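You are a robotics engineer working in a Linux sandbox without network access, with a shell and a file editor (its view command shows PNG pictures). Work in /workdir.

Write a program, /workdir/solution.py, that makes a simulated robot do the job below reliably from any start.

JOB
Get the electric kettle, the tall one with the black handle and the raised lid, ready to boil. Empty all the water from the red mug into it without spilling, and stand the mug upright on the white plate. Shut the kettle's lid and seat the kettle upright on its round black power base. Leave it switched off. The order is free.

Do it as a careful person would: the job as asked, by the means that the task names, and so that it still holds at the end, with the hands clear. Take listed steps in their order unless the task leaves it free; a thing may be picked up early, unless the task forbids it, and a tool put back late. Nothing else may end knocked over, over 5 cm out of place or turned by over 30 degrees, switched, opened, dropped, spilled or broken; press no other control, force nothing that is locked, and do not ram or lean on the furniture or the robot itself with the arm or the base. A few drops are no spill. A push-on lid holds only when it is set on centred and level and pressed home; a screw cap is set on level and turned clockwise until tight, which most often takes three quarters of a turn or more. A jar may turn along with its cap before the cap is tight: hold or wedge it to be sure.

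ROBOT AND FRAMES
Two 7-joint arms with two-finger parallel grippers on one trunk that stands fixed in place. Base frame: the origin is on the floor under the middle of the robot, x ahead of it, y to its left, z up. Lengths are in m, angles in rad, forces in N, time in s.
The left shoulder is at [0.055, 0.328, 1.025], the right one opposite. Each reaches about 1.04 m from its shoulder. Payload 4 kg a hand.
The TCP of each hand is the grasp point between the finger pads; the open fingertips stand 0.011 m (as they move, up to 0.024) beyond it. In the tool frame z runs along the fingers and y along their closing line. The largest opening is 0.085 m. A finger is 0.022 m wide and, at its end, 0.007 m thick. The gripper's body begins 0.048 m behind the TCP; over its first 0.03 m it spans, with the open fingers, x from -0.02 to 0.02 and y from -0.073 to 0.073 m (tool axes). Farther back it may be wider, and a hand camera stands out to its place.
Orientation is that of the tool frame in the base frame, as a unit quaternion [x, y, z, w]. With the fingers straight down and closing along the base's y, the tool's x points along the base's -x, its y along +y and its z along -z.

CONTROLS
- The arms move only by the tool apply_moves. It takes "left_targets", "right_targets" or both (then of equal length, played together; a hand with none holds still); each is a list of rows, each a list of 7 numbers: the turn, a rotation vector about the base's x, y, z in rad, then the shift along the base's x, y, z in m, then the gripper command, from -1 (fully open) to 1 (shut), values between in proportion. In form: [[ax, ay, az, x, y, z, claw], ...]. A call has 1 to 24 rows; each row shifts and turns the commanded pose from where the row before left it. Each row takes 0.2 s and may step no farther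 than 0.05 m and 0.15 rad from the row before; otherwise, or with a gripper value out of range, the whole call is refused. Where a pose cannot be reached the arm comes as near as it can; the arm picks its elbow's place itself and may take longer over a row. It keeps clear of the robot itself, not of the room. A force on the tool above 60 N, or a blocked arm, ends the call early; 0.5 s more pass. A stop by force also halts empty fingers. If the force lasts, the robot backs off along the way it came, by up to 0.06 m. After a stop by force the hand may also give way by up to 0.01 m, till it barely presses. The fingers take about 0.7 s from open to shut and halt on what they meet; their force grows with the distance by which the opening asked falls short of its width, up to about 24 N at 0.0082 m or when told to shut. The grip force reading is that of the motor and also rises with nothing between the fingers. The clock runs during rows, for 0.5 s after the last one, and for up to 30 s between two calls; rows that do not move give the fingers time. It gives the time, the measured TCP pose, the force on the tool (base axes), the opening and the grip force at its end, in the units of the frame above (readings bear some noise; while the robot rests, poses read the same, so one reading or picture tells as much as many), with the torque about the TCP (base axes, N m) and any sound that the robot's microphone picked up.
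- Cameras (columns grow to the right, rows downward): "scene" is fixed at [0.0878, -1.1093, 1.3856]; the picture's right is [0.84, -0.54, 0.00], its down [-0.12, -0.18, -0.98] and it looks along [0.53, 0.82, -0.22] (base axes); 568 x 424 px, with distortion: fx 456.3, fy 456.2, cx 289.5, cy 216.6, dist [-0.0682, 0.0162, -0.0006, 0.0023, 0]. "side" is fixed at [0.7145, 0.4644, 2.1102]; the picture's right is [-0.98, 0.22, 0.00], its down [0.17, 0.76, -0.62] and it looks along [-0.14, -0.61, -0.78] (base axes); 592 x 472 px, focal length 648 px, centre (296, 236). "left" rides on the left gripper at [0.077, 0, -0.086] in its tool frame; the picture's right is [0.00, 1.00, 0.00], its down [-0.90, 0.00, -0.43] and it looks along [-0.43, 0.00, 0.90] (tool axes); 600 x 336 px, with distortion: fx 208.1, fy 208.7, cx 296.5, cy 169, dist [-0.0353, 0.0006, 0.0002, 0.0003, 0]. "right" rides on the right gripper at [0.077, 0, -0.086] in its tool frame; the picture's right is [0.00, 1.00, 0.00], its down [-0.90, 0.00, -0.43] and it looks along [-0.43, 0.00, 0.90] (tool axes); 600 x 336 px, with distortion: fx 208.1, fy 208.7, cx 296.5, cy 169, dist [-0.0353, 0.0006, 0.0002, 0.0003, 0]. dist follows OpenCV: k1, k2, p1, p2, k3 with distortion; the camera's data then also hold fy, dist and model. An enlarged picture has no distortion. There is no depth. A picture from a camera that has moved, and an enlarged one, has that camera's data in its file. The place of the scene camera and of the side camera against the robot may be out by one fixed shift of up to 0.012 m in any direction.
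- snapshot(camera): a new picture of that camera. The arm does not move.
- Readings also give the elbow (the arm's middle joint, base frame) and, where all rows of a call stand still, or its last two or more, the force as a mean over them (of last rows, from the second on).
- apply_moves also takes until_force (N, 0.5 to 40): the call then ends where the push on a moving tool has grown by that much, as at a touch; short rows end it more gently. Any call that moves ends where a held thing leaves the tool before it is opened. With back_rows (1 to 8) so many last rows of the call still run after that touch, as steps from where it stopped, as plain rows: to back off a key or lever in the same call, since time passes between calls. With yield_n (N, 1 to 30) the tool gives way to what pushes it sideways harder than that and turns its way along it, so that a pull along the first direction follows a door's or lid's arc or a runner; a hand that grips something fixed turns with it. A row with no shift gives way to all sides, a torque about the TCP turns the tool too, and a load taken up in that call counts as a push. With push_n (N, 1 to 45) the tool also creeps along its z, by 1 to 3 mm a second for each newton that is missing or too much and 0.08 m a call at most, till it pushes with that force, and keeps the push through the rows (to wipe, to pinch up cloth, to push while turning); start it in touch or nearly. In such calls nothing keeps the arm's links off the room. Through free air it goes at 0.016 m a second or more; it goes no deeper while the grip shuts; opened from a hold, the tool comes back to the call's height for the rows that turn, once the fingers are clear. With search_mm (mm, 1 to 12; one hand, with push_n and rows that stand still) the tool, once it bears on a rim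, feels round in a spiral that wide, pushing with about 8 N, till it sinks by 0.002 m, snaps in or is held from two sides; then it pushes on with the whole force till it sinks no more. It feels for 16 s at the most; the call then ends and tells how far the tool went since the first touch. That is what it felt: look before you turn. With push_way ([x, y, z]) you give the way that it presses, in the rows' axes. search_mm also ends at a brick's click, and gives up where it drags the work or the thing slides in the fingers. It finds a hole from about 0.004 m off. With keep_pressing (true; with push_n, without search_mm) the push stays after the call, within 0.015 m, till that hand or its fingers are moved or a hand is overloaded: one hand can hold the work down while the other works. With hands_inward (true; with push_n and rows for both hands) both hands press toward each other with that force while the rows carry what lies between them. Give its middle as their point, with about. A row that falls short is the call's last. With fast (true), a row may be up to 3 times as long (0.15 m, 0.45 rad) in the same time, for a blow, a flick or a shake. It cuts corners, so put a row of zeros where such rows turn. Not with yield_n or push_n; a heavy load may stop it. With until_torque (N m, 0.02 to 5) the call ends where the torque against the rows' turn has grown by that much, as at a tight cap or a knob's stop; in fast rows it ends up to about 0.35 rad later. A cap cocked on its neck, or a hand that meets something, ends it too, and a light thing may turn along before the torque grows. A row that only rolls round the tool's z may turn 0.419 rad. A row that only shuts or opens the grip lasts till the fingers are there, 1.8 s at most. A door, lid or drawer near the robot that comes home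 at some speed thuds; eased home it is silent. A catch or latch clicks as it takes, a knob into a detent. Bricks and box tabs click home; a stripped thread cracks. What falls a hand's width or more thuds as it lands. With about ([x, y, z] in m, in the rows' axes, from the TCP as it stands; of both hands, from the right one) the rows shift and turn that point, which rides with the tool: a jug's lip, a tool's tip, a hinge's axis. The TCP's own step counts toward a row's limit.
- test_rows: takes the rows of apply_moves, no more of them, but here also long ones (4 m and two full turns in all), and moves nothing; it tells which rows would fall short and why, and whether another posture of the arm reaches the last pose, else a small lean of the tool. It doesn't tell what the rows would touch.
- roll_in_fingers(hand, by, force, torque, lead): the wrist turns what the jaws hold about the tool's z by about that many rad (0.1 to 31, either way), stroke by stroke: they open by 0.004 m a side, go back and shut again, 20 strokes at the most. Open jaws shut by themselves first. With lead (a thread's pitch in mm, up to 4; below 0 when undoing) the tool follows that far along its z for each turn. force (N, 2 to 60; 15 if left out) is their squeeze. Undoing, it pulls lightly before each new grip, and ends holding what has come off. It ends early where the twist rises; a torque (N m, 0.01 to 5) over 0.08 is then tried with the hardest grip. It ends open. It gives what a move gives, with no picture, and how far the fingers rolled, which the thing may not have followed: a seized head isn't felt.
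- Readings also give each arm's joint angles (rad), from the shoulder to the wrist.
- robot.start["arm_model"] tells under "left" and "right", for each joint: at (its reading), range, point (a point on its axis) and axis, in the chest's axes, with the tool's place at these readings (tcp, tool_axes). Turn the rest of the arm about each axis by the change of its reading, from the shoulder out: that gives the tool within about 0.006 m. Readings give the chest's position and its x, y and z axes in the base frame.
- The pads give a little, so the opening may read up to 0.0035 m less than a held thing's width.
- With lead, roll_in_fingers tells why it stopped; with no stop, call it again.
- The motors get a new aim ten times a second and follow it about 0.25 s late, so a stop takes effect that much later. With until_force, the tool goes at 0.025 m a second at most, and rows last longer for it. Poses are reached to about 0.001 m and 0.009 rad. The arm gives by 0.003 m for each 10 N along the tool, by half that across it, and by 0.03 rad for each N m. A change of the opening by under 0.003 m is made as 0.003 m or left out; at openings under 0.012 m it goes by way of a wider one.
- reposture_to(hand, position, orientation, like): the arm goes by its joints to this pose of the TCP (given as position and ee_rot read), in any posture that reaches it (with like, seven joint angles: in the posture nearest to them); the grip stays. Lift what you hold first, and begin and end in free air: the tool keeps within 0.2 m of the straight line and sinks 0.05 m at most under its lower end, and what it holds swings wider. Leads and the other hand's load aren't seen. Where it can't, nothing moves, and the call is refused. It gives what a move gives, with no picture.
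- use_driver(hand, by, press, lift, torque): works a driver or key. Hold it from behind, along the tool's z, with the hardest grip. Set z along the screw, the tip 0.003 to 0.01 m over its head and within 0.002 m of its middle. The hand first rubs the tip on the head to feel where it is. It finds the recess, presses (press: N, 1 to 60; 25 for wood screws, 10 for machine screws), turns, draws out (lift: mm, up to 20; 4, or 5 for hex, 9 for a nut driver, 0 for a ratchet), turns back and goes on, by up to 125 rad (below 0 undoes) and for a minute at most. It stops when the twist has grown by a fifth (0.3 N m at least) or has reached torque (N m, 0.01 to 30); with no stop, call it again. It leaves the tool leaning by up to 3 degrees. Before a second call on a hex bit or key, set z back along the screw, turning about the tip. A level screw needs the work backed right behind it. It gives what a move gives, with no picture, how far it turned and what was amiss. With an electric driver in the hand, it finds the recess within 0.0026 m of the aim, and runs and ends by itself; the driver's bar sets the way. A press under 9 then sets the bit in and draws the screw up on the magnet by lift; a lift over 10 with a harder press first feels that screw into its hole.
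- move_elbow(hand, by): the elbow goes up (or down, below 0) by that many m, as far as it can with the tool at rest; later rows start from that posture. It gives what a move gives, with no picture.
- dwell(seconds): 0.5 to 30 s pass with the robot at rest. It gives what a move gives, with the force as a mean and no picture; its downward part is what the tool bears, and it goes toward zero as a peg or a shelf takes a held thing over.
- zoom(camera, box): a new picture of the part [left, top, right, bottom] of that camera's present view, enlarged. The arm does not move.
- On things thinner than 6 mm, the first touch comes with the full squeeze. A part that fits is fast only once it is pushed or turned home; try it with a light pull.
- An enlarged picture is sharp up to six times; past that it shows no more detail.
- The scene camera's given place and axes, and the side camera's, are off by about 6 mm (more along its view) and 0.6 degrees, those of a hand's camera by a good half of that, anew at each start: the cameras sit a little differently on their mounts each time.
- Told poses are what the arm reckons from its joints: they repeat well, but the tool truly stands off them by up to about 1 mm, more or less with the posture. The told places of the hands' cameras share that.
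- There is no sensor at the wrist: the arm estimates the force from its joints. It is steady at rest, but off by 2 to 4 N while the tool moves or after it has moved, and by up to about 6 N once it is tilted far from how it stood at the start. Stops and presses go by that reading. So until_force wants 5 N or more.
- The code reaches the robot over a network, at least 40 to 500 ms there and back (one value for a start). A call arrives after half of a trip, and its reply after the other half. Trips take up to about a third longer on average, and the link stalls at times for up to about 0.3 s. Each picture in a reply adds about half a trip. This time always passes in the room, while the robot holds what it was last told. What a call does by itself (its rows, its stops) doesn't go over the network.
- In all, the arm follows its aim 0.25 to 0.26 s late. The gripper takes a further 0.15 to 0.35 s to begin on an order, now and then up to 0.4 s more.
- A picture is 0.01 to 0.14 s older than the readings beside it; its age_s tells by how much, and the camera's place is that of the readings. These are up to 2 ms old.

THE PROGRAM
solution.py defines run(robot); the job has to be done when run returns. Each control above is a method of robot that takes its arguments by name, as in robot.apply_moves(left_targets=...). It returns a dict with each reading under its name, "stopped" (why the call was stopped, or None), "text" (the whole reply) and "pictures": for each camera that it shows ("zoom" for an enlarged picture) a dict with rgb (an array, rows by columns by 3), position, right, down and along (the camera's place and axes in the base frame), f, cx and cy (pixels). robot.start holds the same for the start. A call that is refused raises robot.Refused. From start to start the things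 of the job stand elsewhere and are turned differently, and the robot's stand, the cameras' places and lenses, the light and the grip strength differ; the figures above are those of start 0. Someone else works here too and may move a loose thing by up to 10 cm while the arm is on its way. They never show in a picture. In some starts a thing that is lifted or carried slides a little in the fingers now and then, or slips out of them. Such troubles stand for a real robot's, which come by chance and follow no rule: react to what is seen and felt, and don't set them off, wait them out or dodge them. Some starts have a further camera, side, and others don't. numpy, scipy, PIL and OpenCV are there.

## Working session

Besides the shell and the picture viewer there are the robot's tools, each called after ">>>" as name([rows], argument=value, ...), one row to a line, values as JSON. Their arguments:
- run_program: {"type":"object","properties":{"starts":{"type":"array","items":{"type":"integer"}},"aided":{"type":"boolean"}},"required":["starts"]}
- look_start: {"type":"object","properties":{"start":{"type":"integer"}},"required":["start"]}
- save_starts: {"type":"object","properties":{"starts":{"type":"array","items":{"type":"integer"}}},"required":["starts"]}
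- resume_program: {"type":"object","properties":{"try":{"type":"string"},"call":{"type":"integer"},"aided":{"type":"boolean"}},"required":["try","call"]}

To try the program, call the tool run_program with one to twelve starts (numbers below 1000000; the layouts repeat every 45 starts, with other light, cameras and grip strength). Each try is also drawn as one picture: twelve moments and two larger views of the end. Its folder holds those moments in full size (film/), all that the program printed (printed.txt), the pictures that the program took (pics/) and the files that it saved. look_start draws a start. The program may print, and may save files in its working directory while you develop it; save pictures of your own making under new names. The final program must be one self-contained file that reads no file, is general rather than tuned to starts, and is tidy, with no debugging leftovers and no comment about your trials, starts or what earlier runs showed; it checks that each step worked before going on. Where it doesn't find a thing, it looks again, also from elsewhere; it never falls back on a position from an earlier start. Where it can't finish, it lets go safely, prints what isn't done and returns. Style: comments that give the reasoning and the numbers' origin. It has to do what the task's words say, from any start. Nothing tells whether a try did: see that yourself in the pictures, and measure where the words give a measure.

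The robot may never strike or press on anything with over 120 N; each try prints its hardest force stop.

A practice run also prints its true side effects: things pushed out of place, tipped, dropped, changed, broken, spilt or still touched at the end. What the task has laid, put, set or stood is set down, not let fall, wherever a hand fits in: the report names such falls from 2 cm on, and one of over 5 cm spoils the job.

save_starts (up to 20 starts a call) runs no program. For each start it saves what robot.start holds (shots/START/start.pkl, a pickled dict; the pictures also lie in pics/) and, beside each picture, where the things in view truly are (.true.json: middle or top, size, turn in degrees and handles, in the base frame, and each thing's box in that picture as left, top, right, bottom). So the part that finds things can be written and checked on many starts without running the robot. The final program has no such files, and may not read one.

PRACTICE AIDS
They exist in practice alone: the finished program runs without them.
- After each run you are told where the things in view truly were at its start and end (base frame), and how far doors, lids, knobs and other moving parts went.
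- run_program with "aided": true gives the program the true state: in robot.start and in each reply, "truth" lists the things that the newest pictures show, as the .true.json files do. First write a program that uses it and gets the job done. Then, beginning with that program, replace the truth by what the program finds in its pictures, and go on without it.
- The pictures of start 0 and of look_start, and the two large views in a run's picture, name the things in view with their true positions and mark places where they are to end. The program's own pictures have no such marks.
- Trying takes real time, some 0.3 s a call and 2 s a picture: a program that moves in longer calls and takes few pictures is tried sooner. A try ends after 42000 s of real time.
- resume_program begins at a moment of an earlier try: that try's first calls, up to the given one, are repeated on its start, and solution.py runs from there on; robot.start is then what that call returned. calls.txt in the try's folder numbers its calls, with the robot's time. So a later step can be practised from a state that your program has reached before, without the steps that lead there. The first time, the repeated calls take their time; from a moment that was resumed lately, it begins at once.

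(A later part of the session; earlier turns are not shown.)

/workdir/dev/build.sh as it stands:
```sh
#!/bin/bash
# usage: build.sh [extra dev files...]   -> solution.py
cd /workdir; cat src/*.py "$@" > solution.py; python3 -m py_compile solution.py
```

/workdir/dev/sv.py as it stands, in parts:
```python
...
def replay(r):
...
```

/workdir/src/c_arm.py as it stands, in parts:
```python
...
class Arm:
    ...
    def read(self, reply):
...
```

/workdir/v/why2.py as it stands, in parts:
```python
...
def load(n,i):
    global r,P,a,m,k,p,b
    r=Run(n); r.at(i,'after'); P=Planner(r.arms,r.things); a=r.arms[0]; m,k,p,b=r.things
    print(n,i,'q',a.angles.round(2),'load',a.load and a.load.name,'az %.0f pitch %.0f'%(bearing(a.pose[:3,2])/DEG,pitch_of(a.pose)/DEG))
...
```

```bash
cd /workdir && cat v/q8.py; cat dev/wrap.py; sed -n 1,60p dev/replay.py
```

```text
exec(open('/workdir/dev/replay.py').read())
r=Run(sys.argv[1]); a=r.arms[0]; print(a.chain.low,a.chain.high)
for i in eval(sys.argv[2]):
    e=r.LOG[i]; P,q,gap,ld,hold=e['after']['arms']['right']; J=a.chain.forward(q[None])[1][0]
    k=e['after']['things']['kettle']
    print(i,e['call'],e['what'],e['thing'],'q',q.round(2),'elbow',J[3],'wrist',J[5],'tcp',origin(P),'az %.0f p %.0f'%(bearing(P[:3,2])/DEG,pitch_of(P)/DEG),'tq %.1f'%a.chain.strain(q[None],17 if ld else 0,origin(k))[0])


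# ======== dev only
import pickle, sys, traceback, time as _time
NAMES = {'mug': 'mug', 'kettle': 'electric kettle', 'plate': 'side plate', 'power base': 'kettle base'}
MID = {'mug': [.0182, 0, .0475], 'kettle': [.032, 0, .111], 'plate': [0, 0, .01], 'power base': [0, 0, .0115]}
np.set_printoptions(precision=3, suppress=True, linewidth=200)
class Spy:
    def __init__(s, robot):
        s.r = robot; s.start = robot.start; s.Refused = robot.Refused; s.T = {}; s.n = 0; s.t = 0; s.pics = 0; s.fresh = set(); s.lines = []
        s.take(robot.start, 'start')
    def take(s, r, name):
        s.t = r.get('time', s.t)
        for t in r.get('truth', []): s.T[t['name']] = t; s.fresh.add(t['name'])
        if name not in ('zoom', 'snapshot', 'start'):
            for l in r['text'].split('\n'):
                if l and not l.startswith(('time', 'left_', 'right_', 'chest', 'truth', 'right joints', 'left joints')) and 'would reach' not in l and 'every row' not in l and 'as much as was asked' not in l:
                    say('    >', name[:4], l[:170])
        return r
    def __getattr__(s, name):
        def call(**k):
            s.n += 1; s.pics += name in ('zoom', 'snapshot')
            try: return s.take(getattr(s.r, name)(**k), name)
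            except s.Refused as e: say('    REFUSED', name, str(e)[:150]); raise
        return call
SPY = JOB = None; LOG = []; VIEWS = {}
def say(*a): print('%5.0f [%d/%d]' % (SPY.t, SPY.n, SPY.pics) if SPY else '', *a, flush=True)
def err(t):
    T = SPY.T.get(NAMES[t.name])
    if T is None or t.pose is None: return ''
    d = (apply(t.pose, np.array([MID[t.name]]))[0] - T['centre']) * 1000
    return 'e(%.0f %.0f %.0f)' % tuple(d) + (' y%.0f/%.0f' % (yaw_of(t.pose) / DEG, T['yaw']) if t.HANDLE is not None else '') + ' t%.0f/%d' % (tilt_of(t.pose) / DEG, T['tilt']) + ('' if NAMES[t.name] in SPY.fresh else ' old')
def state():
    return dict(things={t.name: t.pose for t in JOB.things}, lid=JOB.kettle.lid, errors={c.name: c.error for c in JOB.eyes.cameras},
                arms={a.side: (a.pose, a.angles, a.gap, a.load and a.load.name, a.hold) for a in JOB.arms})
_vinit = View.__init__
def vinit(s, camera, picture, blockers):
    _vinit(s, camera, picture, blockers); s.number = SPY.pics
    if len(blockers): VIEWS[SPY.pics] = (camera.name, blockers.astype(np.float32))
View.__init__ = vinit
_agree = agreement; LAST = [0, 0]
def agreement(scans):
    LAST[:] = _agree(scans); return tuple(LAST)
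def logged(name):
    f = getattr(Eyes, name)
    def g(s, *a, **k):
        e = dict(what=name, thing=a[0].name if a and isinstance(a[0], Thing) else None, first=SPY.pics + 1, before=state(), call=SPY.n); SPY.fresh = set(); c = _time.process_time()
        out = f(s, *a, **k)
        e.update(last=SPY.pics, after=state(), out=out, T={k: v for k, v in SPY.T.items() if 'kettle' in k or k in NAMES.values()}); LOG.append(e)
        if e['thing']:
            held = [x for x in JOB.arms if x.load is a[0]]
            extra = ' HELD gap%.4f F%s' % (held[0].gap, held[0].force.round(0)) if held else ''
            if held and a[0] is JOB.kettle: extra += ' tq%.2f z%.3f' % (held[0].chain.strain(held[0].angles[None], 17, a[0].place)[0], a[0].bottom(a[0].pose) - COUNTER)
            say('  ', name, a[0].name, 'ok' if out else 'NOT SEEN', 'a%.2f/%d' % tuple(LAST), err(a[0]), extra, '%.1fs' % (_time.process_time() - c), '#%d' % (len(LOG) - 1))
        elif name == 'lid_raised': say('   lid', out, SPY.T.get('kettle lid', {}).get('now'), '#%d' % (len(LOG) - 1))
        elif name == 'calibrate': say('   trusted', [c.name for c in s.trusted()])
        return out
    setattr(Eyes, name, g)
for n in ('look', 'identify', 'lid_raised', 'glance', 'calibrate'): logged(n)
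def told(name):
    f = getattr(Job, name)
    def g(s, *a, **k):
        say(name, *[x.name if isinstance(x, Thing) else x.side if isinstance(x, Arm) else '' for x in a], *(['F', a[0].force.round(0), 'gap', a[0].gap] if a and isinstance(a[0], Arm) else []))
        if name == 'begin' and a[0]:
            p = a[0][0]; z = p.paths[1][-1][:3, 2]; say('   plan %s cost %.1f az %.0f pitch %.0f' % (p.arm.side, p.cost, bearing(z) / DEG, np.arcsin(-z[2]) / DEG))
        out = f(s, *a, **k)
        if name == 'find': say('   spot', s.plate.spot)
        if name == 'stands_on': o = inverse(a[1].seat()) @ a[0].pose; say('   on seat', origin(o), 'tilt %.1f' % (tilt_of(o) / DEG), out)
        if name == 'convey':
            say('   end pose: tilt %.0f yaw %.0f' % (tilt_of(out[-1]) / DEG, yaw_of(out[0]) / DEG), origin(out[-1]) - a[2].place, 'q', a[0].angles.round(1))
        return out
    setattr(Job, name, g)
for n in ('find', 'empty_mug', 'place_mug', 'shut_lid', 'seat_kettle', 'swivel', 'begin', 'lift', 'convey', 'set_down', 'release', 'put_back', 'stands_on'):
    _name = n; told(n); getattr(Job, n).__name__ = n
_rinit = Retry.__init__
Retry.__init__ = lambda s, m: (say('RETRY', m, JOB.right.force.round(0), JOB.right.gap), _rinit(s, m))[1]
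_jinit = Job.__init__
def jinit(s, robot):
    global JOB; JOB = s; _jinit(s, robot)
Job.__init__ = jinit
_run = run
def run(robot):
    global SPY
    real = sys.stdout; sys.stdout = open('out.txt', 'w')
    try:
        SPY = Spy(robot); _run(SPY)
    except Exception: traceback.print_exc(file=sys.stdout)
    finally:
        say('end'); pickle.dump((LOG, VIEWS), open('log.pkl', 'wb')); sys.stdout.close(); sys.stdout = real
import sys,pickle,time,glob,os,json
os.environ.setdefault('OMP_NUM_THREADS','1')
exec(compile(''.join(open(f).read() for f in sorted(glob.glob('/workdir/src/*.py'))),'/workdir/solution.py','exec'))
from PIL import Image
np.set_printoptions(precision=3,suppress=True,linewidth=170)
class O: pass
class Run:
    def __init__(s,name):
        s.d=d=f'/workdir/runs/{name}'; s.LOG,s.VIEWS=pickle.load(open(d+'/log.pkl','rb'))
        s.files=[f for f in sorted(glob.glob(d+'/pics/*.png'),key=lambda f:int(os.path.basename(f).split('_')[0])) if '/000_' not in f]
        n=int(name.split('start')[1]); rb=O(); rb.start=pickle.load(open('/workdir/shots/%d/start.pkl'%(n%45),'rb'))
        rb.start['pictures']={os.path.basename(f)[4:-4]:s.picture(f) for f in glob.glob(d+'/pics/000_*.png')}
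        s.arms=[Arm(rb,'right'),Arm(rb,'left')]; s.things=[Mug(),Kettle(),Plate(),Base()]; s.E=Eyes(rb,s.arms,s.things); s.cams={c.name:c for c in s.E.cameras}; s.by={t.name:t for t in s.things}
    def picture(s,f):
        p=json.load(open(f[:-4]+'.json')); p['rgb']=np.array(Image.open(f).convert('RGB')); return p
    def view(s,k):
        c,b=s.VIEWS[k]; return View(s.cams[c],s.picture(s.files[k-1]),b)
    def at(s,i,when='before'):
        e=s.LOG[i]; st=e[when]
        for t in s.things: t.pose=st['things'][t.name]
        s.things[1].lid=st['lid']
        for n,x in st['errors'].items(): s.cams[n].error=x
        for a in s.arms:
            a.pose,a.angles,a.gap,ld,a.hold=st['arms'][a.side]; a.load=s.by.get(ld)
        V=[s.view(k) for k in range(e['first'],e['last']+1)]
        s.E.close_ups=lambda t,cs,m:[(v,t) for v in V]
        return e,V
    def draw(s,V,things,out='/workdir/v/a.png',cols=3):
        ims=[]
        for v in V:
            im=v.rgb.astype(np.uint8)[...,::-1].copy()
            for t in things:
                P=visible_edges(t,s.things,origin(v.pose),v.blockers)[0]
                for p in v.project(P): cv2.circle(im,tuple(int(x) for x in p),1,(0,255,0),-1)
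            c=np.zeros((480,600,3),np.uint8); c[:im.shape[0],:im.shape[1]]=im[:480,:600]; ims.append(c)
        while len(ims)%cols: ims.append(0*ims[0])
        cv2.imwrite(out,np.vstack([np.hstack(ims[i:i+cols]) for i in range(0,len(ims),cols)]))
NAMES = {'mug': 'mug', 'kettle': 'electric kettle', 'plate': 'side plate', 'power base': 'kettle base'}
MID = {'mug': [.0182, 0, .0475], 'kettle': [.032, 0, .111], 'plate': [0, 0, .01], 'power base': [0, 0, .0115]}
def err(e,t):
    T=e['T'][NAMES[t.name]]; d=(apply(t.pose,np.array([MID[t.name]]))[0]-T['centre'])*1000
    return 'e(%.0f %.0f %.0f)'%tuple(d)+(' y%.0f/%.0f'%(yaw_of(t.pose)/DEG,T['yaw']) if t.HANDLE is not None else '')+' t%.0f/%d'%(tilt_of(t.pose)/DEG,T['tilt'])
```

```bash
cd /workdir && cat > v/sing.py <<'E'
exec(open('/workdir/dev/replay.py').read())
for d in sorted(glob.glob('/workdir/runs/02[24]_start*')):
    LOG,_=pickle.load(open(d+'/log.pkl','rb')); prev=None
    for i,e in enumerate(LOG):
        P,q,gap,ld,hold=e['after']['arms']['right']
        if prev is not None and ld and prev[1]==ld and (q[5]*prev[0][5]<0 or abs(q[4]-prev[0][4])>1.5):
            print(os.path.basename(d),i,ld,prev[0].round(2),'->',q.round(2))
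        prev=(q,ld)
E
python3 v/sing.py
```

```text
022_start0 48 mug [-0.35  0.41 -0.58  1.3  -0.57  0.56  1.84] -> [ 1.16  0.21  0.84  1.76 -0.1  -0.12  1.88]
022_start0 50 mug [ 1.13  0.2   0.81  1.76 -0.07 -0.11  1.88] -> [-0.48  0.71 -0.65  1.14 -0.91  0.94  1.47]
022_start0 52 mug [-0.48  0.71 -0.65  1.14 -0.91  0.94  1.47] -> [ 0.05  0.21  0.23  1.81 -2.91  0.17  2.77]
022_start0 54 mug [ 0.05  0.21  0.23  1.81 -2.91  0.17  2.77] -> [ 1.06  1.05  1.35  2.04 -2.61 -0.54  1.15]
022_start1 33 mug [1.1  0.31 0.31 1.27 0.87 1.   1.04] -> [-0.16  0.63 -0.15  1.04 -1.14  1.41  1.57]
022_start10 26 mug [-0.46  0.12  0.06  1.85 -1.31  1.31  1.86] -> [-1.36 -0.44 -1.33  1.99 -2.72 -0.09  2.2 ]
022_start13 39 mug [1.17 0.26 0.39 1.32 0.75 0.93 1.12] -> [-0.06  0.56  0.06  1.25 -1.38  1.44  1.75]
022_start13 43 mug [-0.15 -0.1   0.04  2.12 -2.28  0.28  2.31] -> [-2.03 -1.14 -1.66  2.22 -2.62 -0.3   1.22]
022_start2 27 mug [1.36 0.45 0.84 1.09 0.34 1.02 1.45] -> [ 0.02  0.68  0.17  1.04 -1.42  1.55  1.7 ]
022_start27 31 mug [ 0.39  0.27  0.01  1.24 -0.08  0.61  1.04] -> [ 1.33  0.29  0.62  1.64  1.69  0.59 -0.08]
022_start27 33 mug [ 1.32  0.28  0.61  1.64  1.69  0.59 -0.07] -> [-0.08  0.49 -0.22  1.09 -0.88  1.02  1.06]
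022_start4 30 mug [ 1.6  -0.33  1.3   2.   -0.79  0.14  1.12] -> [ 0.76 -0.04  0.21  1.71  0.78  0.62  0.1 ]
022_start4 33 mug [1.05 0.3  0.04 1.58 1.44 1.29 0.19] -> [ 1.64 -0.35  1.32  2.01 -0.87  0.12  1.22]
022_start4 35 mug [ 1.64 -0.35  1.32  2.01 -0.87  0.12  1.22] -> [ 0.68  0.07  0.58  1.89 -1.68 -0.44  1.41]
022_start7 35 mug [-1.48 -0.63 -1.05  2.16 -1.96  0.67  1.52] -> [-1.7  -0.62 -1.35  2.05 -1.96 -0.17  1.22]
024_start0 71 kettle [ 1.17  0.8   0.68  1.1  -2.4  -0.9   2.07] -> [ 1.12  0.63  1.31  1.8  -2.01  0.34  1.92]
024_start1 40 mug [ 0.1   0.46  0.06  0.92 -0.79  1.34  1.49] -> [1.16 0.32 0.36 1.31 0.93 0.99 0.95]
024_start1 41 mug [1.16 0.32 0.36 1.31 0.93 0.99 0.95] -> [-0.16  0.71 -0.11  0.84 -1.14  1.55  1.5 ]
024_start12 30 mug [-0.02  0.52 -0.2   1.03 -0.93  1.06  1.71] -> [ 0.61  0.14  0.02  1.75 -0.53 -0.14  2.52]
024_start12 31 mug [ 0.61  0.14  0.02  1.75 -0.53 -0.14  2.52] -> [-0.07  0.79 -0.16  0.75 -1.14  1.37  1.44]
024_start12 64 kettle [-0.53  0.59 -1.34  2.    0.91 -0.09  0.18] -> [-0.58  0.62 -1.44  1.96  0.92  0.    0.18]
024_start12 66 kettle [-0.58  0.62 -1.44  1.96  0.92  0.    0.18] -> [-0.97  0.51 -1.32  1.98  0.85 -0.09  0.16]
024_start14 30 mug [-0.29  0.28 -0.6   1.29 -0.45  0.85  1.16] -> [ 0.82  0.45 -0.25  1.11  1.21  1.39  0.7 ]
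024_start14 31 mug [ 0.82  0.45 -0.25  1.11  1.21  1.39  0.7 ] -> [-0.6   0.56 -0.86  1.31 -0.82  0.97  1.43]
024_start14 35 mug [-0.48  0.11 -0.48  1.79 -1.06  0.04  1.06] -> [ 0.61  0.51  0.26  2.15 -1.76 -1.15  0.47]
024_start2 22 mug [-0.7   0.61 -0.97  1.5  -1.04  0.5   1.65] -> [-0.83  0.5  -1.46  1.76 -1.35 -0.01  2.31]
024_start2 25 mug [-0.59  0.38 -1.47  2.05 -0.4  -0.7   2.63] -> [-0.84  0.63 -1.38  1.73 -1.3   0.14  1.94]
024_start2 27 mug [-0.84  0.63 -1.38  1.73 -1.3   0.14  1.94] -> [-1.25  0.42 -2.06  2.17 -1.26 -1.21  1.22]
024_start2 52 mug [ 1.83 -0.98  1.73  2.13 -0.45  0.23  1.6 ] -> [ 2.01 -1.02  1.6   2.37 -0.62 -1.09  1.22]
024_start2 58 mug [ 1.44 -1.07  1.41  2.23 -0.67 -0.29  1.48] -> [ 1.34 -1.22  1.76  2.04 -0.48  0.29  1.69]
024_start2 86 kettle [-0.49  0.52 -1.37  2.14 -0.15 -0.27  1.11] -> [-0.79  0.34 -1.63  1.89 -0.2   0.13  1.02]
024_start2 90 kettle [-0.84  0.11 -1.1   1.88 -0.26  0.03  0.8 ] -> [-0.11  0.29  0.    1.92 -0.95 -0.44  1.19]
024_start21 67 kettle [-0.19  0.45  0.17  1.97  0.61 -0.81 -0.9 ] -> [ 0.34  0.88  0.93  1.4  -1.81 -0.35  0.59]
024_start28 30 mug [ 0.73  0.24  0.43  1.61 -1.    0.12  1.39] -> [ 1.61  0.66  1.29  1.82 -0.52 -0.47  1.75]
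024_start28 31 mug [ 1.61  0.66  1.29  1.82 -0.52 -0.47  1.75] -> [ 0.38  0.29  0.26  1.59 -1.44  0.42  1.46]
024_start28 65 kettle [ 1.35  1.16  1.09  0.8   0.46  1.   -1.07] -> [ 1.16  1.07  1.42  1.56  0.57 -0.3  -1.16]
024_start34 65 kettle [ 0.03  0.48 -0.86  1.79 -0.8  -0.28  1.52] -> [-0.55  0.67 -1.09  1.67 -0.43  0.03  1.51]
024_start36 33 mug [ 1.54  0.34  0.99  1.69 -1.77  0.26  1.57] -> [ 1.73  0.36  1.32  1.8  -2.03 -0.38  1.57]
024_start5 30 mug [ 0.14  0.21 -0.2   1.54 -0.72  0.35  1.29] -> [1.43 0.4  0.73 1.52 1.3  0.64 0.27]
024_start5 31 mug [1.43 0.4  0.73 1.52 1.3  0.64 0.27] -> [-0.21  0.34 -0.38  1.58 -1.38  0.61  1.68]
024_start5 80 kettle [ 1.06  0.81  0.89  1.34  1.07  0.22 -1.31] -> [ 0.62  0.96  1.3   1.39  0.9  -0.76 -1.24]
```

```bash
cd /workdir && dev/build.sh dev/wrap.py && cp -r src old/src_run025
```

```text
(no output)
```

>>> run_program(starts=[14,36,37,25,26,39,15,18,8,7,19,41], aided=true)

```text
start 14: the program ran to its end; ended at 423 s after 395 calls; force stops 0; side effects: none; picture: runs/025_start14/film.png
truly, at the start (base frame, m): mug middle [0.53, -0.234, 0.967], turned 147.0 degrees; electric kettle middle [0.535, -0.002, 1.031], turned 159.0 degrees; side plate middle [0.603, -0.442, 0.93], turned 10.0 degrees; kettle lid middle [0.517, 0.004, 1.195], turned to 81.9 degrees (shut 0.0, open 82.0); kettle base middle [0.931, -0.565, 0.931], turned -90.0 degrees; hob screw middle [0.586, 0.3, 0.923], turned -87.0 degrees; hob screw middle [0.59, 0.39, 0.928], turned -90.0 degrees; hob screw middle [0.612, 0.332, 0.923], turned 47.0 degrees; insulating tape middle [0.6, 0.17, 0.929], turned -90.0 degrees; blanking cap middle [0.62, 0.52, 0.944], turned -90.0 degrees; kettle switch middle [0.473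, 0.022, 0.942], turned to -0.0 degrees (shut 0.0, open 14.0); tool drawer middle [0.515, 0.369, 0.774], slid to 0.0 (shut 0.0, open 0.42); hob screw middle [0.704, 0.37, 0.932], turned -90.0 degrees; screw dish middle [0.72, 0.37, 0.933], turned -90.0 degrees; cooker knob middle [0.725, 0.2, 0.931], turned 178.0 degrees; cooker knob middle [0.75, 0.28, 0.931], turned -115.0 degrees
truly, at the end (base frame, m): mug middle [0.609, -0.456, 0.974], turned -72.0 degrees; electric kettle middle [0.917, -0.533, 1.047], turned 110.0 degrees; side plate middle [0.603, -0.442, 0.93], turned 10.0 degrees; kettle lid middle [0.926, -0.56, 1.155], turned to -0.0 degrees (shut 0.0, open 82.0); kettle base middle [0.931, -0.565, 0.931], turned -90.0 degrees; microwave door middle [0.625, -0.863, 1.11], turned to 0.0 degrees (shut 0.0, open 95.0)
truly, parts that move: kettle lid turns from 0 (shut) to 82 (open) degrees: 81.9 at the start, -0 to 81.9 on the way, -0 at the end; kettle switch turns from 0 (shut) to 14 (open) degrees: -0 at the start, -0 to -0 on the way, 0 at the end; tool drawer slides from 0 (shut) to 420 (open) mm: 0 at the start, 0 to 0 on the way, 0 at the end; microwave door turns from 0 (shut) to 95 (open) degrees: 0 at the start, 0 to 0 on the way, 0 at the end; extension switch turns from -10 (shut) to 10 (open) degrees: 10 at the start, 10 to 10 on the way, 10 at the end

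start 36: the program ran to its end; ended at 336 s after 371 calls; force stops 0; side effects: side plate was pushed out of place; picture: runs/025_start36/film.png
truly, at the start (base frame, m): mug middle [0.653, -0.181, 0.967], turned 131.0 degrees; electric kettle middle [0.638, 0.042, 1.031], turned -120.0 degrees; side plate middle [0.682, -0.476, 0.93], turned 82.0 degrees; kettle lid middle [0.629, 0.025, 1.195], turned to 81.9 degrees (shut 0.0, open 82.0); kettle base middle [0.825, -0.451, 0.943], turned 118.0 degrees; hob screw middle [0.686, 0.35, 0.923], turned -87.0 degrees; hob screw middle [0.69, 0.44, 0.928], turned -90.0 degrees; hob screw middle [0.712, 0.382, 0.923], turned 47.0 degrees; insulating tape middle [0.7, 0.22, 0.929], turned -90.0 degrees; kettle switch middle [0.604, -0.016, 0.942], turned to -0.0 degrees (shut 0.0, open 14.0); tool drawer middle [0.615, 0.419, 0.774], slid to 0.0 (shut 0.0, open 0.42)
truly, at the end (base frame, m): mug middle [0.714, -0.454, 0.979], turned 110.0 degrees; electric kettle middle [0.835, -0.472, 1.054], turned -119.0 degrees; side plate middle [0.686, -0.476, 0.942], turned 83.0 degrees; kettle lid middle [0.85, -0.448, 1.163], turned to -0.0 degrees (shut 0.0, open 82.0); kettle base middle [0.829, -0.45, 0.937], turned 118.0 degrees
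truly, parts that move: kettle lid turns from 0 (shut) to 82 (open) degrees: 81.9 at the start, -0 to 81.9 on the way, -0 at the end; kettle switch turns from 0 (shut) to 14 (open) degrees: -0 at the start, -0 to -0 on the way, 0 at the end; tool drawer slides from 0 (shut) to 420 (open) mm: 0 at the start, 0 to 0 on the way, 0 at the end; microwave door turns from 0 (shut) to 95 (open) degrees: 0 at the start, 0 to 0 on the way, 0 at the end; extension switch turns from -10 (shut) to 10 (open) degrees: 10 at the start, 10 to 10 on the way, 10 at the end

start 37: the program ran to its end; ended at 567 s after 615 calls; force stops 0; side effects: mug broken; spilled 125 ml or g; mug was dropped, not set down; something was spilt; picture: runs/025_start37/film.png
truly, at the start (base frame, m): mug middle [0.709, -0.194, 0.968], turned 94.0 degrees; electric kettle middle [0.571, -0.188, 1.031], turned 96.0 degrees; side plate middle [0.612, -0.656, 0.93], turned 5.0 degrees; kettle lid middle [0.569, -0.169, 1.195], turned to 81.9 degrees (shut 0.0, open 82.0); kettle base middle [0.895, -0.474, 0.931], turned -92.0 degrees; cross-head screwdriver middle [0.6, 0.53, 0.934], turned 86.0 degrees; kettle switch middle [0.564, -0.122, 0.942], turned to -0.0 degrees (shut 0.0, open 14.0); blanking cap middle [0.67, 0.32, 0.944], turned -90.0 degrees; gas union middle [0.67, 0.32, 0.935], turned -90.0 degrees; hob screw middle [0.64, 0.19, 0.928], turned -90.0 degrees; hob screw middle [0.662, 0.132, 0.923], turned 47.0 degrees; hob screw middle [0.636, 0.1, 0.923], turned -87.0 degrees; pliers middle [0.671, 0.548, 0.928], turned -81.0 degrees; detail brush middle [0.74, 0.365, 0.928], turned -114.0 degrees; tool drawer middle [0.565, 0.169, 0.774], slid to 0.0 (shut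 0.0, open 0.42)
truly, at the end (base frame, m): mug middle [8.108, -46.574, -60.043], turned -29.0 degrees; electric kettle middle [0.593, -0.44, 1.031], turned 57.0 degrees; side plate middle [0.612, -0.656, 0.93], turned 5.0 degrees; kettle lid middle [0.577, -0.464, 1.142], turned to 2.9 degrees (shut 0.0, open 82.0); kettle base middle [0.895, -0.474, 0.931], turned -92.0 degrees; blanking cap middle [0.67, 0.32, 0.944], turned -90.0 degrees; cross-head screwdriver middle [0.6, 0.53, 0.934], turned 86.0 degrees
truly, parts that move: kettle lid turns from 0 (shut) to 82 (open) degrees: 81.9 at the start, 2.9 to 82 on the way, 2.9 at the end; kettle switch turns from 0 (shut) to 14 (open) degrees: -0 at the start, -0 to -0 on the way, 0 at the end; tool drawer slides from 0 (shut) to 420 (open) mm: 0 at the start, 0 to 0 on the way, 0 at the end; extension switch turns from -10 (shut) to 10 (open) degrees: 10 at the start, 10 to 10 on the way, 10 at the end

start 25: the program ran to its end; ended at 303 s after 340 calls; force stops 0; side effects: none; picture: runs/025_start25/film.png
truly, at the start (base frame, m): mug middle [0.462, -0.013, 0.967], turned 88.0 degrees; electric kettle middle [0.603, -0.025, 1.031], turned -88.0 degrees; side plate middle [0.521, -0.491, 0.93], turned -166.0 degrees; kettle lid middle [0.605, -0.045, 1.195], turned to 81.9 degrees (shut 0.0, open 82.0); kettle base middle [0.786, -0.505, 0.931], turned 177.0 degrees; hob screw middle [0.536, 0.3, 0.923], turned -87.0 degrees; hob screw middle [0.54, 0.39, 0.928], turned -90.0 degrees; hob screw middle [0.562, 0.332, 0.923], turned 47.0 degrees; insulating tape middle [0.55, 0.17, 0.929], turned -90.0 degrees; blanking cap middle [0.57, 0.52, 0.944], turned -90.0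 degrees; gas union middle [0.57, 0.52, 0.935], turned -90.0 degrees; hob screw middle [0.654, 0.37, 0.932], turned -90.0 degrees; screw dish middle [0.67, 0.37, 0.933], turned -90.0 degrees; hob screw middle [0.674, 0.385, 0.927], turned 48.0 degrees; tool drawer middle [0.465, 0.369, 0.774], slid to 0.0 (shut 0.0, open 0.42); kettle switch middle [0.606, -0.092, 0.942], turned to -0.0 degrees (shut 0.0, open 14.0)
truly, at the end (base frame, m): mug middle [0.536, -0.482, 0.974], turned 31.0 degrees; electric kettle middle [0.762, -0.524, 1.047], turned -141.0 degrees; side plate middle [0.521, -0.491, 0.93], turned -166.0 degrees; kettle lid middle [0.784, -0.506, 1.155], turned to -0.0 degrees (shut 0.0, open 82.0); kettle base middle [0.786, -0.505, 0.931], turned 177.0 degrees; microwave door middle [0.575, -0.863, 1.11], turned to 0.0 degrees (shut 0.0, open 95.0); blanking cap middle [0.57, 0.52, 0.944], turned -90.0 degrees
truly, parts that move: kettle lid turns from 0 (shut) to 82 (open) degrees: 81.9 at the start, -0 to 81.9 on the way, -0 at the end; tool drawer slides from 0 (shut) to 420 (open) mm: 0 at the start, 0 to 0 on the way, 0 at the end; kettle switch turns from 0 (shut) to 14 (open) degrees: -0 at the start, -0 to -0 on the way, 0 at the end; microwave door turns from 0 (shut) to 95 (open) degrees: 0 at the start, 0 to 0 on the way, 0 at the end; extension switch turns from -10 (shut) to 10 (open) degrees: 10 at the start, 10 to 10 on the way, 10 at the end

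start 26: the program ran to its end; ended at 356 s after 308 calls; force stops 0; side effects: none; picture: runs/025_start26/film.png
truly, at the start (base frame, m): mug middle [0.501, -0.221, 0.967], turned 42.0 degrees; electric kettle middle [0.581, 0.011, 1.031], turned -87.0 degrees; side plate middle [0.501, -0.494, 0.93], turned 128.0 degrees; kettle lid middle [0.582, -0.009, 1.195], turned to 81.9 degrees (shut 0.0, open 82.0); kettle base middle [0.762, -0.548, 0.931], turned -74.0 degrees; hob screw middle [0.536, 0.3, 0.923], turned -87.0 degrees; hob screw middle [0.54, 0.39, 0.928], turned -90.0 degrees; hob screw middle [0.562, 0.332, 0.923], turned 47.0 degrees; insulating tape middle [0.55, 0.17, 0.929], turned -90.0 degrees; hob screw middle [0.654, 0.37, 0.932], turned -90.0 degrees; screw dish middle [0.67, 0.37, 0.933], turned -90.0 degrees; hob screw middle [0.68, 0.356, 0.932], turned -90.0 degrees; hob screw middle [0.674, 0.385, 0.927], turned 48.0 degrees; tool drawer middle [0.465, 0.369, 0.774], slid to 0.0 (shut 0.0, open 0.42); kettle cord middle [0.683, -0.313, 0.927]; cooker knob middle [0.675, 0.2, 0.931], turned 178.0 degrees
truly, at the end (base frame, m): mug middle [0.516, -0.486, 0.974], turned 30.0 degrees; electric kettle middle [0.733, -0.564, 1.047], turned -146.0 degrees; side plate middle [0.501, -0.494, 0.93], turned 128.0 degrees; kettle lid middle [0.757, -0.548, 1.155], turned to -0.0 degrees (shut 0.0, open 82.0); kettle base middle [0.762, -0.548, 0.931], turned -74.0 degrees; microwave door middle [0.575, -0.863, 1.11], turned to 0.0 degrees (shut 0.0, open 95.0); blanking cap middle [0.57, 0.52, 0.944], turned -90.0 degrees
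truly, parts that move: kettle lid turns from 0 (shut) to 82 (open) degrees: 81.9 at the start, -0 to 81.9 on the way, -0 at the end; tool drawer slides from 0 (shut) to 420 (open) mm: 0 at the start, 0 to 0 on the way, 0 at the end; microwave door turns from 0 (shut) to 95 (open) degrees: 0 at the start, 0 to 0 on the way, 0 at the end; kettle switch turns from 0 (shut) to 14 (open) degrees: -0 at the start, -0 to -0 on the way, 0 at the end; extension switch turns from -10 (shut) to 10 (open) degrees: 10 at the start, 10 to 10 on the way, 10 at the end

start 39: the program ran to its end; ended at 397 s after 495 calls; force stops 0; side effects: none; picture: runs/025_start39/film.png
truly, at the start (base frame, m): mug middle [0.457, -0.091, 0.967], turned -90.0 degrees; electric kettle middle [0.58, -0.012, 1.031], turned -90.0 degrees; side plate middle [0.509, -0.326, 0.93], turned 176.0 degrees; kettle lid middle [0.581, -0.032, 1.195], turned to 81.9 degrees (shut 0.0, open 82.0); kettle base middle [0.756, -0.326, 0.942], turned 66.0 degrees; hob screw middle [0.536, 0.3, 0.923], turned -87.0 degrees; hob screw middle [0.54, 0.39, 0.928], turned -90.0 degrees; hob screw middle [0.562, 0.332, 0.923], turned 47.0 degrees; insulating tape middle [0.55, 0.17, 0.929], turned -90.0 degrees; hob screw middle [0.654, 0.37, 0.932], turned -90.0 degrees; screw dish middle [0.67, 0.37, 0.933], turned -90.0 degrees; hob screw middle [0.68, 0.356, 0.932], turned -90.0 degrees; hob screw middle [0.674, 0.385, 0.927], turned 48.0 degrees; tool drawer middle [0.465, 0.369, 0.774], slid to 0.0 (shut 0.0, open 0.42); kettle switch middle [0.58, -0.079, 0.942], turned to -0.0 degrees (shut 0.0, open 14.0); cooker knob middle [0.675, 0.2, 0.931], turned 178.0 degrees
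truly, at the end (base frame, m): mug middle [0.494, -0.335, 0.974], turned -150.0 degrees; electric kettle middle [0.72, -0.351, 1.049], turned -135.0 degrees; side plate middle [0.509, -0.326, 0.93], turned 176.0 degrees; kettle lid middle [0.733, -0.336, 1.159], turned to -0.0 degrees (shut 0.0, open 82.0); kettle base middle [0.757, -0.327, 0.937], turned 66.0 degrees; microwave door middle [0.575, -0.863, 1.11], turned to 0.0 degrees (shut 0.0, open 95.0); blanking cap middle [0.57, 0.52, 0.944], turned -90.0 degrees
truly, parts that move: kettle lid turns from 0 (shut) to 82 (open) degrees: 81.9 at the start, -0 to 82 on the way, -0 at the end; tool drawer slides from 0 (shut) to 420 (open) mm: 0 at the start, 0 to 0 on the way, 0 at the end; kettle switch turns from 0 (shut) to 14 (open) degrees: -0 at the start, -0 to -0 on the way, 0 at the end; microwave door turns from 0 (shut) to 95 (open) degrees: 0 at the start, 0 to 0 on the way, 0 at the end; extension switch turns from -10 (shut) to 10 (open) degrees: 10 at the start, 10 to 10 on the way, 10 at the end

start 15: the program ran to its end; ended at 499 s after 611 calls; force stops 0; side effects: kettle base was pushed out of place; picture: runs/025_start15/film.png
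truly, at the start (base frame, m): mug middle [0.444, -0.227, 0.967], turned 90.0 degrees; electric kettle middle [0.606, 0.004, 1.031], turned 123.0 degrees; side plate middle [0.476, -0.476, 0.93], turned -179.0 degrees; kettle lid middle [0.595, 0.02, 1.195], turned to 81.9 degrees (shut 0.0, open 82.0); kettle base middle [0.765, -0.332, 0.942], turned 55.0 degrees; hob screw middle [0.536, 0.3, 0.923], turned -87.0 degrees; hob screw middle [0.54, 0.39, 0.928], turned -90.0 degrees; hob screw middle [0.562, 0.332, 0.923], turned 47.0 degrees; insulating tape middle [0.55, 0.17, 0.929], turned -90.0 degrees; blanking cap middle [0.57, 0.52, 0.944], turned -90.0 degrees; gas union middle [0.57, 0.52, 0.935], turned -90.0 degrees; screw dish middle [0.67, 0.37, 0.933], turned -90.0 degrees; hob screw middle [0.674, 0.385, 0.927], turned 48.0 degrees; tool drawer middle [0.465, 0.369, 0.774], slid to 0.0 (shut 0.0, open 0.42); kettle switch middle [0.57, 0.06, 0.942], turned to 0.0 degrees (shut 0.0, open 14.0); cooker knob middle [0.675, 0.2, 0.931], turned 178.0 degrees
truly, at the end (base frame, m): mug middle [0.482, -0.492, 0.974], turned -70.0 degrees; electric kettle middle [0.759, -0.312, 1.047], turned 81.0 degrees; side plate middle [0.476, -0.476, 0.93], turned -179.0 degrees; kettle lid middle [0.755, -0.339, 1.155], turned to -0.0 degrees (shut 0.0, open 82.0); kettle base middle [0.758, -0.341, 0.932], turned 53.0 degrees; microwave door middle [0.575, -0.863, 1.11], turned to 0.0 degrees (shut 0.0, open 95.0); hob screw middle [0.562, 0.332, 0.923], turned 47.0 degrees; hob screw middle [0.536, 0.3, 0.923], turned -87.0 degrees; blanking cap middle [0.57, 0.52, 0.944], turned -90.0 degrees
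truly, parts that move: kettle lid turns from 0 (shut) to 82 (open) degrees: 81.9 at the start, -0 to 81.9 on the way, -0 at the end; tool drawer slides from 0 (shut) to 420 (open) mm: 0 at the start, 0 to 0 on the way, 0 at the end; kettle switch turns from 0 (shut) to 14 (open) degrees: 0 at the start, 0 to 0 on the way, 0 at the end; microwave door turns from 0 (shut) to 95 (open) degrees: 0 at the start, 0 to 0 on the way, 0 at the end; extension switch turns from -10 (shut) to 10 (open) degrees: 10 at the start, 10 to 10 on the way, 10 at the end

start 18: the program ran to its end; ended at 614 s after 816 calls; force stops 0; side effects: none; picture: runs/025_start18/film.png
truly, at the start (base frame, m): mug middle [0.601, -0.254, 0.967], turned 49.0 degrees; electric kettle middle [0.647, -0.017, 1.031], turned 9.0 degrees; side plate middle [0.71, -0.486, 0.93], turned -4.0 degrees; kettle lid middle [0.666, -0.013, 1.195], turned to 81.9 degrees (shut 0.0, open 82.0); kettle base middle [0.841, -0.248, 0.937], turned 116.0 degrees; hob screw middle [0.686, 0.35, 0.923], turned -87.0 degrees; hob screw middle [0.69, 0.44, 0.928], turned -90.0 degrees; hob screw middle [0.712, 0.382, 0.923], turned 47.0 degrees; insulating tape middle [0.7, 0.22, 0.929], turned -90.0 degrees; tool drawer middle [0.615, 0.419, 0.774], slid to 0.0 (shut 0.0, open 0.42)
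truly, at the end (base frame, m): mug middle [0.694, -0.491, 0.974], turned -159.0 degrees; electric kettle middle [0.82, -0.232, 1.047], turned 141.0 degrees; side plate middle [0.71, -0.486, 0.93], turned -4.0 degrees; kettle lid middle [0.842, -0.25, 1.155], turned to -0.0 degrees (shut 0.0, open 82.0); kettle base middle [0.841, -0.254, 0.932], turned 118.0 degrees; pan support middle [0.215, -0.771, 1.053], turned -127.0 degrees; microwave door middle [0.725, -0.813, 1.11], turned to 0.0 degrees (shut 0.0, open 95.0)
truly, parts that move: kettle lid turns from 0 (shut) to 82 (open) degrees: 81.9 at the start, -0 to 82 on the way, -0 at the end; tool drawer slides from 0 (shut) to 420 (open) mm: 0 at the start, 0 to 0 on the way, 0 at the end; microwave door turns from 0 (shut) to 95 (open) degrees: 0 at the start, 0 to 0 on the way, 0 at the end; kettle switch turns from 0 (shut) to 14 (open) degrees: -0 at the start, -0 to -0 on the way, 0 at the end; extension switch turns from -10 (shut) to 10 (open) degrees: 10 at the start, 10 to 10 on the way, 10 at the end

start 8: the program ran to its end; ended at 523 s after 427 calls; force stops 0; side effects: none; picture: runs/025_start8/film.png
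truly, at the start (base frame, m): mug middle [0.457, -0.471, 0.967], turned -138.0 degrees; electric kettle middle [0.512, -0.254, 1.031], turned 5.0 degrees; side plate middle [0.436, -0.734, 0.93], turned 11.0 degrees; kettle lid middle [0.532, -0.252, 1.195], turned to 81.9 degrees (shut 0.0, open 82.0); kettle base middle [0.76, -0.835, 0.931], turned -96.0 degrees; cross-head screwdriver middle [0.45, 0.48, 0.934], turned 86.0 degrees; blanking cap middle [0.52, 0.27, 0.944], turned -90.0 degrees; gas union middle [0.52, 0.27, 0.935], turned -90.0 degrees; kettle switch middle [0.579, -0.249, 0.942], turned to -0.0 degrees (shut 0.0, open 14.0); pliers middle [0.521, 0.498, 0.928], turned -81.0 degrees; detail brush middle [0.59, 0.315, 0.928], turned -114.0 degrees; hob screw middle [0.49, 0.14, 0.928], turned -90.0 degrees; insulating tape middle [0.5, -0.08, 0.929], turned -90.0 degrees; hob screw middle [0.512, 0.082, 0.923], turned 47.0 degrees; wire brush middle [0.598, 0.57, 0.94], turned -79.0 degrees; hob screw middle [0.486, 0.05, 0.923], turned -87.0 degrees
truly, at the end (base frame, m): mug middle [0.418, -0.735, 0.974], turned -178.0 degrees; electric kettle middle [0.725, -0.843, 1.047], turned -162.0 degrees; side plate middle [0.436, -0.734, 0.93], turned 11.0 degrees; kettle lid middle [0.753, -0.835, 1.155], turned to -0.0 degrees (shut 0.0, open 82.0); kettle base middle [0.76, -0.835, 0.931], turned -96.0 degrees; blanking cap middle [0.52, 0.27, 0.944], turned -90.0 degrees; gas union middle [0.52, 0.27, 0.935], turned -90.0 degrees; cross-head screwdriver middle [0.45, 0.48, 0.934], turned 86.0 degrees; detail brush middle [0.59, 0.315, 0.928], turned -114.0 degrees
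truly, parts that move: kettle lid turns from 0 (shut) to 82 (open) degrees: 81.9 at the start, -0 to 81.9 on the way, -0 at the end; kettle switch turns from 0 (shut) to 14 (open) degrees: -0 at the start, -0 to -0 on the way, 0 at the end; extension switch turns from -10 (shut) to 10 (open) degrees: 10 at the start, 10 to 10 on the way, 10 at the end; microwave door turns from 0 (shut) to 95 (open) degrees: 0 at the start, 0 to 0 on the way, 0 at the end

start 7: the program ran to its end; ended at 492 s after 464 calls; force stops 0; side effects: none; picture: runs/025_start7/film.png
truly, at the start (base frame, m): mug middle [0.452, -0.404, 0.967], turned -141.0 degrees; electric kettle middle [0.594, -0.093, 1.031], turned 73.0 degrees; side plate middle [0.524, -0.624, 0.93], turned 178.0 degrees; kettle lid middle [0.599, -0.074, 1.195], turned to 81.9 degrees (shut 0.0, open 82.0); kettle base middle [0.733, -0.362, 0.944], turned 87.0 degrees; hob screw middle [0.54, 0.29, 0.928], turned -90.0 degrees; blanking cap middle [0.57, 0.42, 0.944], turned -90.0 degrees; gas union middle [0.57, 0.42, 0.935], turned -90.0 degrees; hob screw middle [0.536, 0.2, 0.923], turned -87.0 degrees; hob screw middle [0.562, 0.232, 0.923], turned 47.0 degrees; cross-head screwdriver middle [0.5, 0.63, 0.934], turned 86.0 degrees; hob screw middle [0.654, 0.27, 0.932], turned -90.0 degrees; screw dish middle [0.67, 0.27, 0.933], turned -90.0 degrees; hob screw middle [0.674, 0.285, 0.927], turned 48.0 degrees; detail brush middle [0.64, 0.465, 0.928], turned -114.0 degrees; kettle cord middle [0.688, -0.282, 0.939]
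truly, at the end (base frame, m): mug middle [0.524, -0.641, 0.974], turned -90.0 degrees; electric kettle middle [0.741, -0.348, 1.064], turned 83.0 degrees; side plate middle [0.524, -0.624, 0.93], turned 178.0 degrees; kettle lid middle [0.742, -0.387, 1.169], turned to -0.0 degrees (shut 0.0, open 82.0); kettle base middle [0.735, -0.363, 0.94], turned 87.0 degrees; blanking cap middle [0.57, 0.42, 0.944], turned -90.0 degrees; gas union middle [0.57, 0.42, 0.935], turned -90.0 degrees
truly, parts that move: kettle lid turns from 0 (shut) to 82 (open) degrees: 81.9 at the start, -0 to 81.9 on the way, -0 at the end; tool drawer slides from 0 (shut) to 420 (open) mm: 0 at the start, 0 to 0 on the way, 0 at the end; kettle switch turns from 0 (shut) to 14 (open) degrees: 0 at the start, 0 to 0 on the way, 0 at the end; extension switch turns from -10 (shut) to 10 (open) degrees: 10 at the start, 10 to 10 on the way, 10 at the end; microwave door turns from 0 (shut) to 95 (open) degrees: 0 at the start, 0 to 0 on the way, 0 at the end

start 19: the program ran to its end; ended at 301 s after 382 calls; force stops 0; side effects: none; picture: runs/025_start19/film.png
truly, at the start (base frame, m): mug middle [0.544, -0.287, 0.967], turned -5.0 degrees; electric kettle middle [0.598, -0.077, 1.031], turned -45.0 degrees; side plate middle [0.549, -0.519, 0.93], turned -118.0 degrees; kettle lid middle [0.612, -0.09, 1.195], turned to 81.9 degrees (shut 0.0, open 82.0); kettle base middle [0.881, -0.627, 0.931], turned -78.0 degrees; hob screw middle [0.59, 0.34, 0.928], turned -90.0 degrees; hob screw middle [0.586, 0.25, 0.923], turned -87.0 degrees; hob screw middle [0.612, 0.282, 0.923], turned 47.0 degrees; blanking cap middle [0.62, 0.47, 0.944], turned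 -90.0 degrees; gas union middle [0.62, 0.47, 0.935], turned -90.0 degrees; insulating tape middle [0.6, 0.12, 0.929], turned -90.0 degrees; tool drawer middle [0.515, 0.319, 0.774], slid to 0.0 (shut 0.0, open 0.42); hob screw middle [0.704, 0.32, 0.932], turned -90.0 degrees; cross-head screwdriver middle [0.55, 0.68, 0.934], turned 86.0 degrees; screw dish middle [0.72, 0.32, 0.933], turned -90.0 degrees; hob screw middle [0.724, 0.335, 0.927], turned 48.0 degrees
truly, at the end (base frame, m): mug middle [0.543, -0.508, 0.974], turned 123.0 degrees; electric kettle middle [0.85, -0.644, 1.047], turned -149.0 degrees; side plate middle [0.549, -0.519, 0.93], turned -118.0 degrees; kettle lid middle [0.875, -0.629, 1.155], turned to -0.0 degrees (shut 0.0, open 82.0); kettle base middle [0.881, -0.627, 0.931], turned -78.0 degrees; blanking cap middle [0.62, 0.47, 0.944], turned -90.0 degrees
truly, parts that move: kettle lid turns from 0 (shut) to 82 (open) degrees: 81.9 at the start, -0 to 81.9 on the way, -0 at the end; tool drawer slides from 0 (shut) to 420 (open) mm: 0 at the start, 0 to 0 on the way, 0 at the end; kettle switch turns from 0 (shut) to 14 (open) degrees: -0 at the start, -0 to -0 on the way, 0 at the end; extension switch turns from -10 (shut) to 10 (open) degrees: 10 at the start, 10 to 10 on the way, 10 at the end; microwave door turns from 0 (shut) to 95 (open) degrees: 0 at the start, 0 to 0 on the way, 0 at the end

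start 41: the program ran to its end; ended at 376 s after 431 calls; force stops 0; side effects: none; picture: runs/025_start41/film.png
truly, at the start (base frame, m): mug middle [0.617, -0.152, 0.967], turned 19.0 degrees; electric kettle middle [0.637, 0.018, 1.031], turned -180.0 degrees; side plate middle [0.654, -0.366, 0.93], turned 177.0 degrees; kettle lid middle [0.617, 0.017, 1.195], turned to 81.9 degrees (shut 0.0, open 82.0); kettle base middle [0.937, -0.31, 0.931], turned 163.0 degrees; hob screw middle [0.686, 0.35, 0.923], turned -87.0 degrees; hob screw middle [0.712, 0.382, 0.923], turned 47.0 degrees; insulating tape middle [0.7, 0.22, 0.929], turned -90.0 degrees; kettle switch middle [0.57, 0.018, 0.942], turned to -0.0 degrees (shut 0.0, open 14.0); tool drawer middle [0.615, 0.419, 0.774], slid to 0.0 (shut 0.0, open 0.42)
truly, at the end (base frame, m): mug middle [0.657, -0.383, 0.974], turned -81.0 degrees; electric kettle middle [0.916, -0.289, 1.047], turned 128.0 degrees; side plate middle [0.654, -0.366, 0.93], turned 177.0 degrees; kettle lid middle [0.934, -0.312, 1.155], turned to -0.0 degrees (shut 0.0, open 82.0); kettle base middle [0.937, -0.31, 0.931], turned 163.0 degrees; pan support middle [0.215, -0.771, 1.053], turned -127.0 degrees; microwave door middle [0.725, -0.813, 1.11], turned to 0.0 degrees (shut 0.0, open 95.0)
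truly, parts that move: kettle lid turns from 0 (shut) to 82 (open) degrees: 81.9 at the start, -0 to 81.9 on the way, -0 at the end; kettle switch turns from 0 (shut) to 14 (open) degrees: -0 at the start, -0 to -0 on the way, 0 at the end; tool drawer slides from 0 (shut) to 420 (open) mm: 0 at the start, 0 to 0 on the way, 0 at the end; microwave door turns from 0 (shut) to 95 (open) degrees: 0 at the start, 0 to 0 on the way, 0 at the end; extension switch turns from -10 (shut) to 10 (open) degrees: 10 at the start, 10 to 10 on the way, 10 at the end
```

```bash
cd /workdir; for s in 14 36 37 25 26 39 15 18 8 7 19 41; do echo "== $s"; grep -h "RETRY\|Done\|Not done\|Trace" runs/025_start$s/out.txt | cut -c1-170; done
```

```text
== 14
Done: mug emptied and on the plate, lid shut, kettle on its base.
== 36
  290 [299/209] RETRY the kettle does not stand well on the power base [-0. -1.  3.] 0.0552
  290 [320/230] RETRY the plate is not to be seen [-0. -1.  3.] 0.0552
Not done: seat kettle (the plate was not found).
== 37
  223 [219/161] RETRY no way found to carry it on [-0. -1.  1.] 0.0237
  282 [298/226] RETRY the kettle has moved [-2.  1. -6.] 0.012
  301 [324/248] RETRY the kettle has moved [ 0.  2. -6.] 0.012
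  335 [336/251] RETRY no way found to carry it on [1. 2. 1.] 0.0244
  435 [451/339] RETRY the kettle has moved [-0.  1. -6.] 0.012
  455 [479/363] RETRY the kettle has moved [ 1. -0. -6.] 0.012
  523 [566/431] RETRY the mug is not to be seen [ 1.  1. -3.] 0.0255
Not done: place mug, shut lid, seat kettle (the mug was not found).
== 25
Done: mug emptied and on the plate, lid shut, kettle on its base.
== 26
Done: mug emptied and on the plate, lid shut, kettle on its base.
== 39
  183 [203/152] RETRY the arm fell short [-2. -1. -0.] 0.012
Done: mug emptied and on the plate, lid shut, kettle on its base.
== 15
  332 [374/284] RETRY the kettle does not stand well on the power base [ 3.  3. -1.] 0.0558
  383 [446/344] RETRY the kettle has slid in the fingers [  2.   2. -18.] 0.049
  421 [496/380] RETRY the kettle does not stand well on the power base [ 2.  1. -2.] 0.0547
Done: mug emptied and on the plate, lid shut, kettle on its base.
== 18
  355 [412/303] RETRY the kettle does not stand well on the power base [ 2. -0.  3.] 0.0552
  420 [511/379] RETRY the kettle does not stand well on the power base [2. 1. 3.] 0.0552
  485 [608/453] RETRY the kettle does not stand well on the power base [1. 1. 3.] 0.0552
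  543 [702/525] RETRY the kettle does not stand well on the power base [ 1. -1.  4.] 0.0548
Done: mug emptied and on the plate, lid shut, kettle on its base.
== 8
  236 [165/116] RETRY no way found to carry it on [ 1. -1.  0.] 0.0239
Done: mug emptied and on the plate, lid shut, kettle on its base.
== 7
  134 [124/94] RETRY the mug has moved [ 1. -3.  1.] 0.0245
Done: mug emptied and on the plate, lid shut, kettle on its base.
== 19
Done: mug emptied and on the plate, lid shut, kettle on its base.
== 41
Done: mug emptied and on the plate, lid shut, kettle on its base.
```

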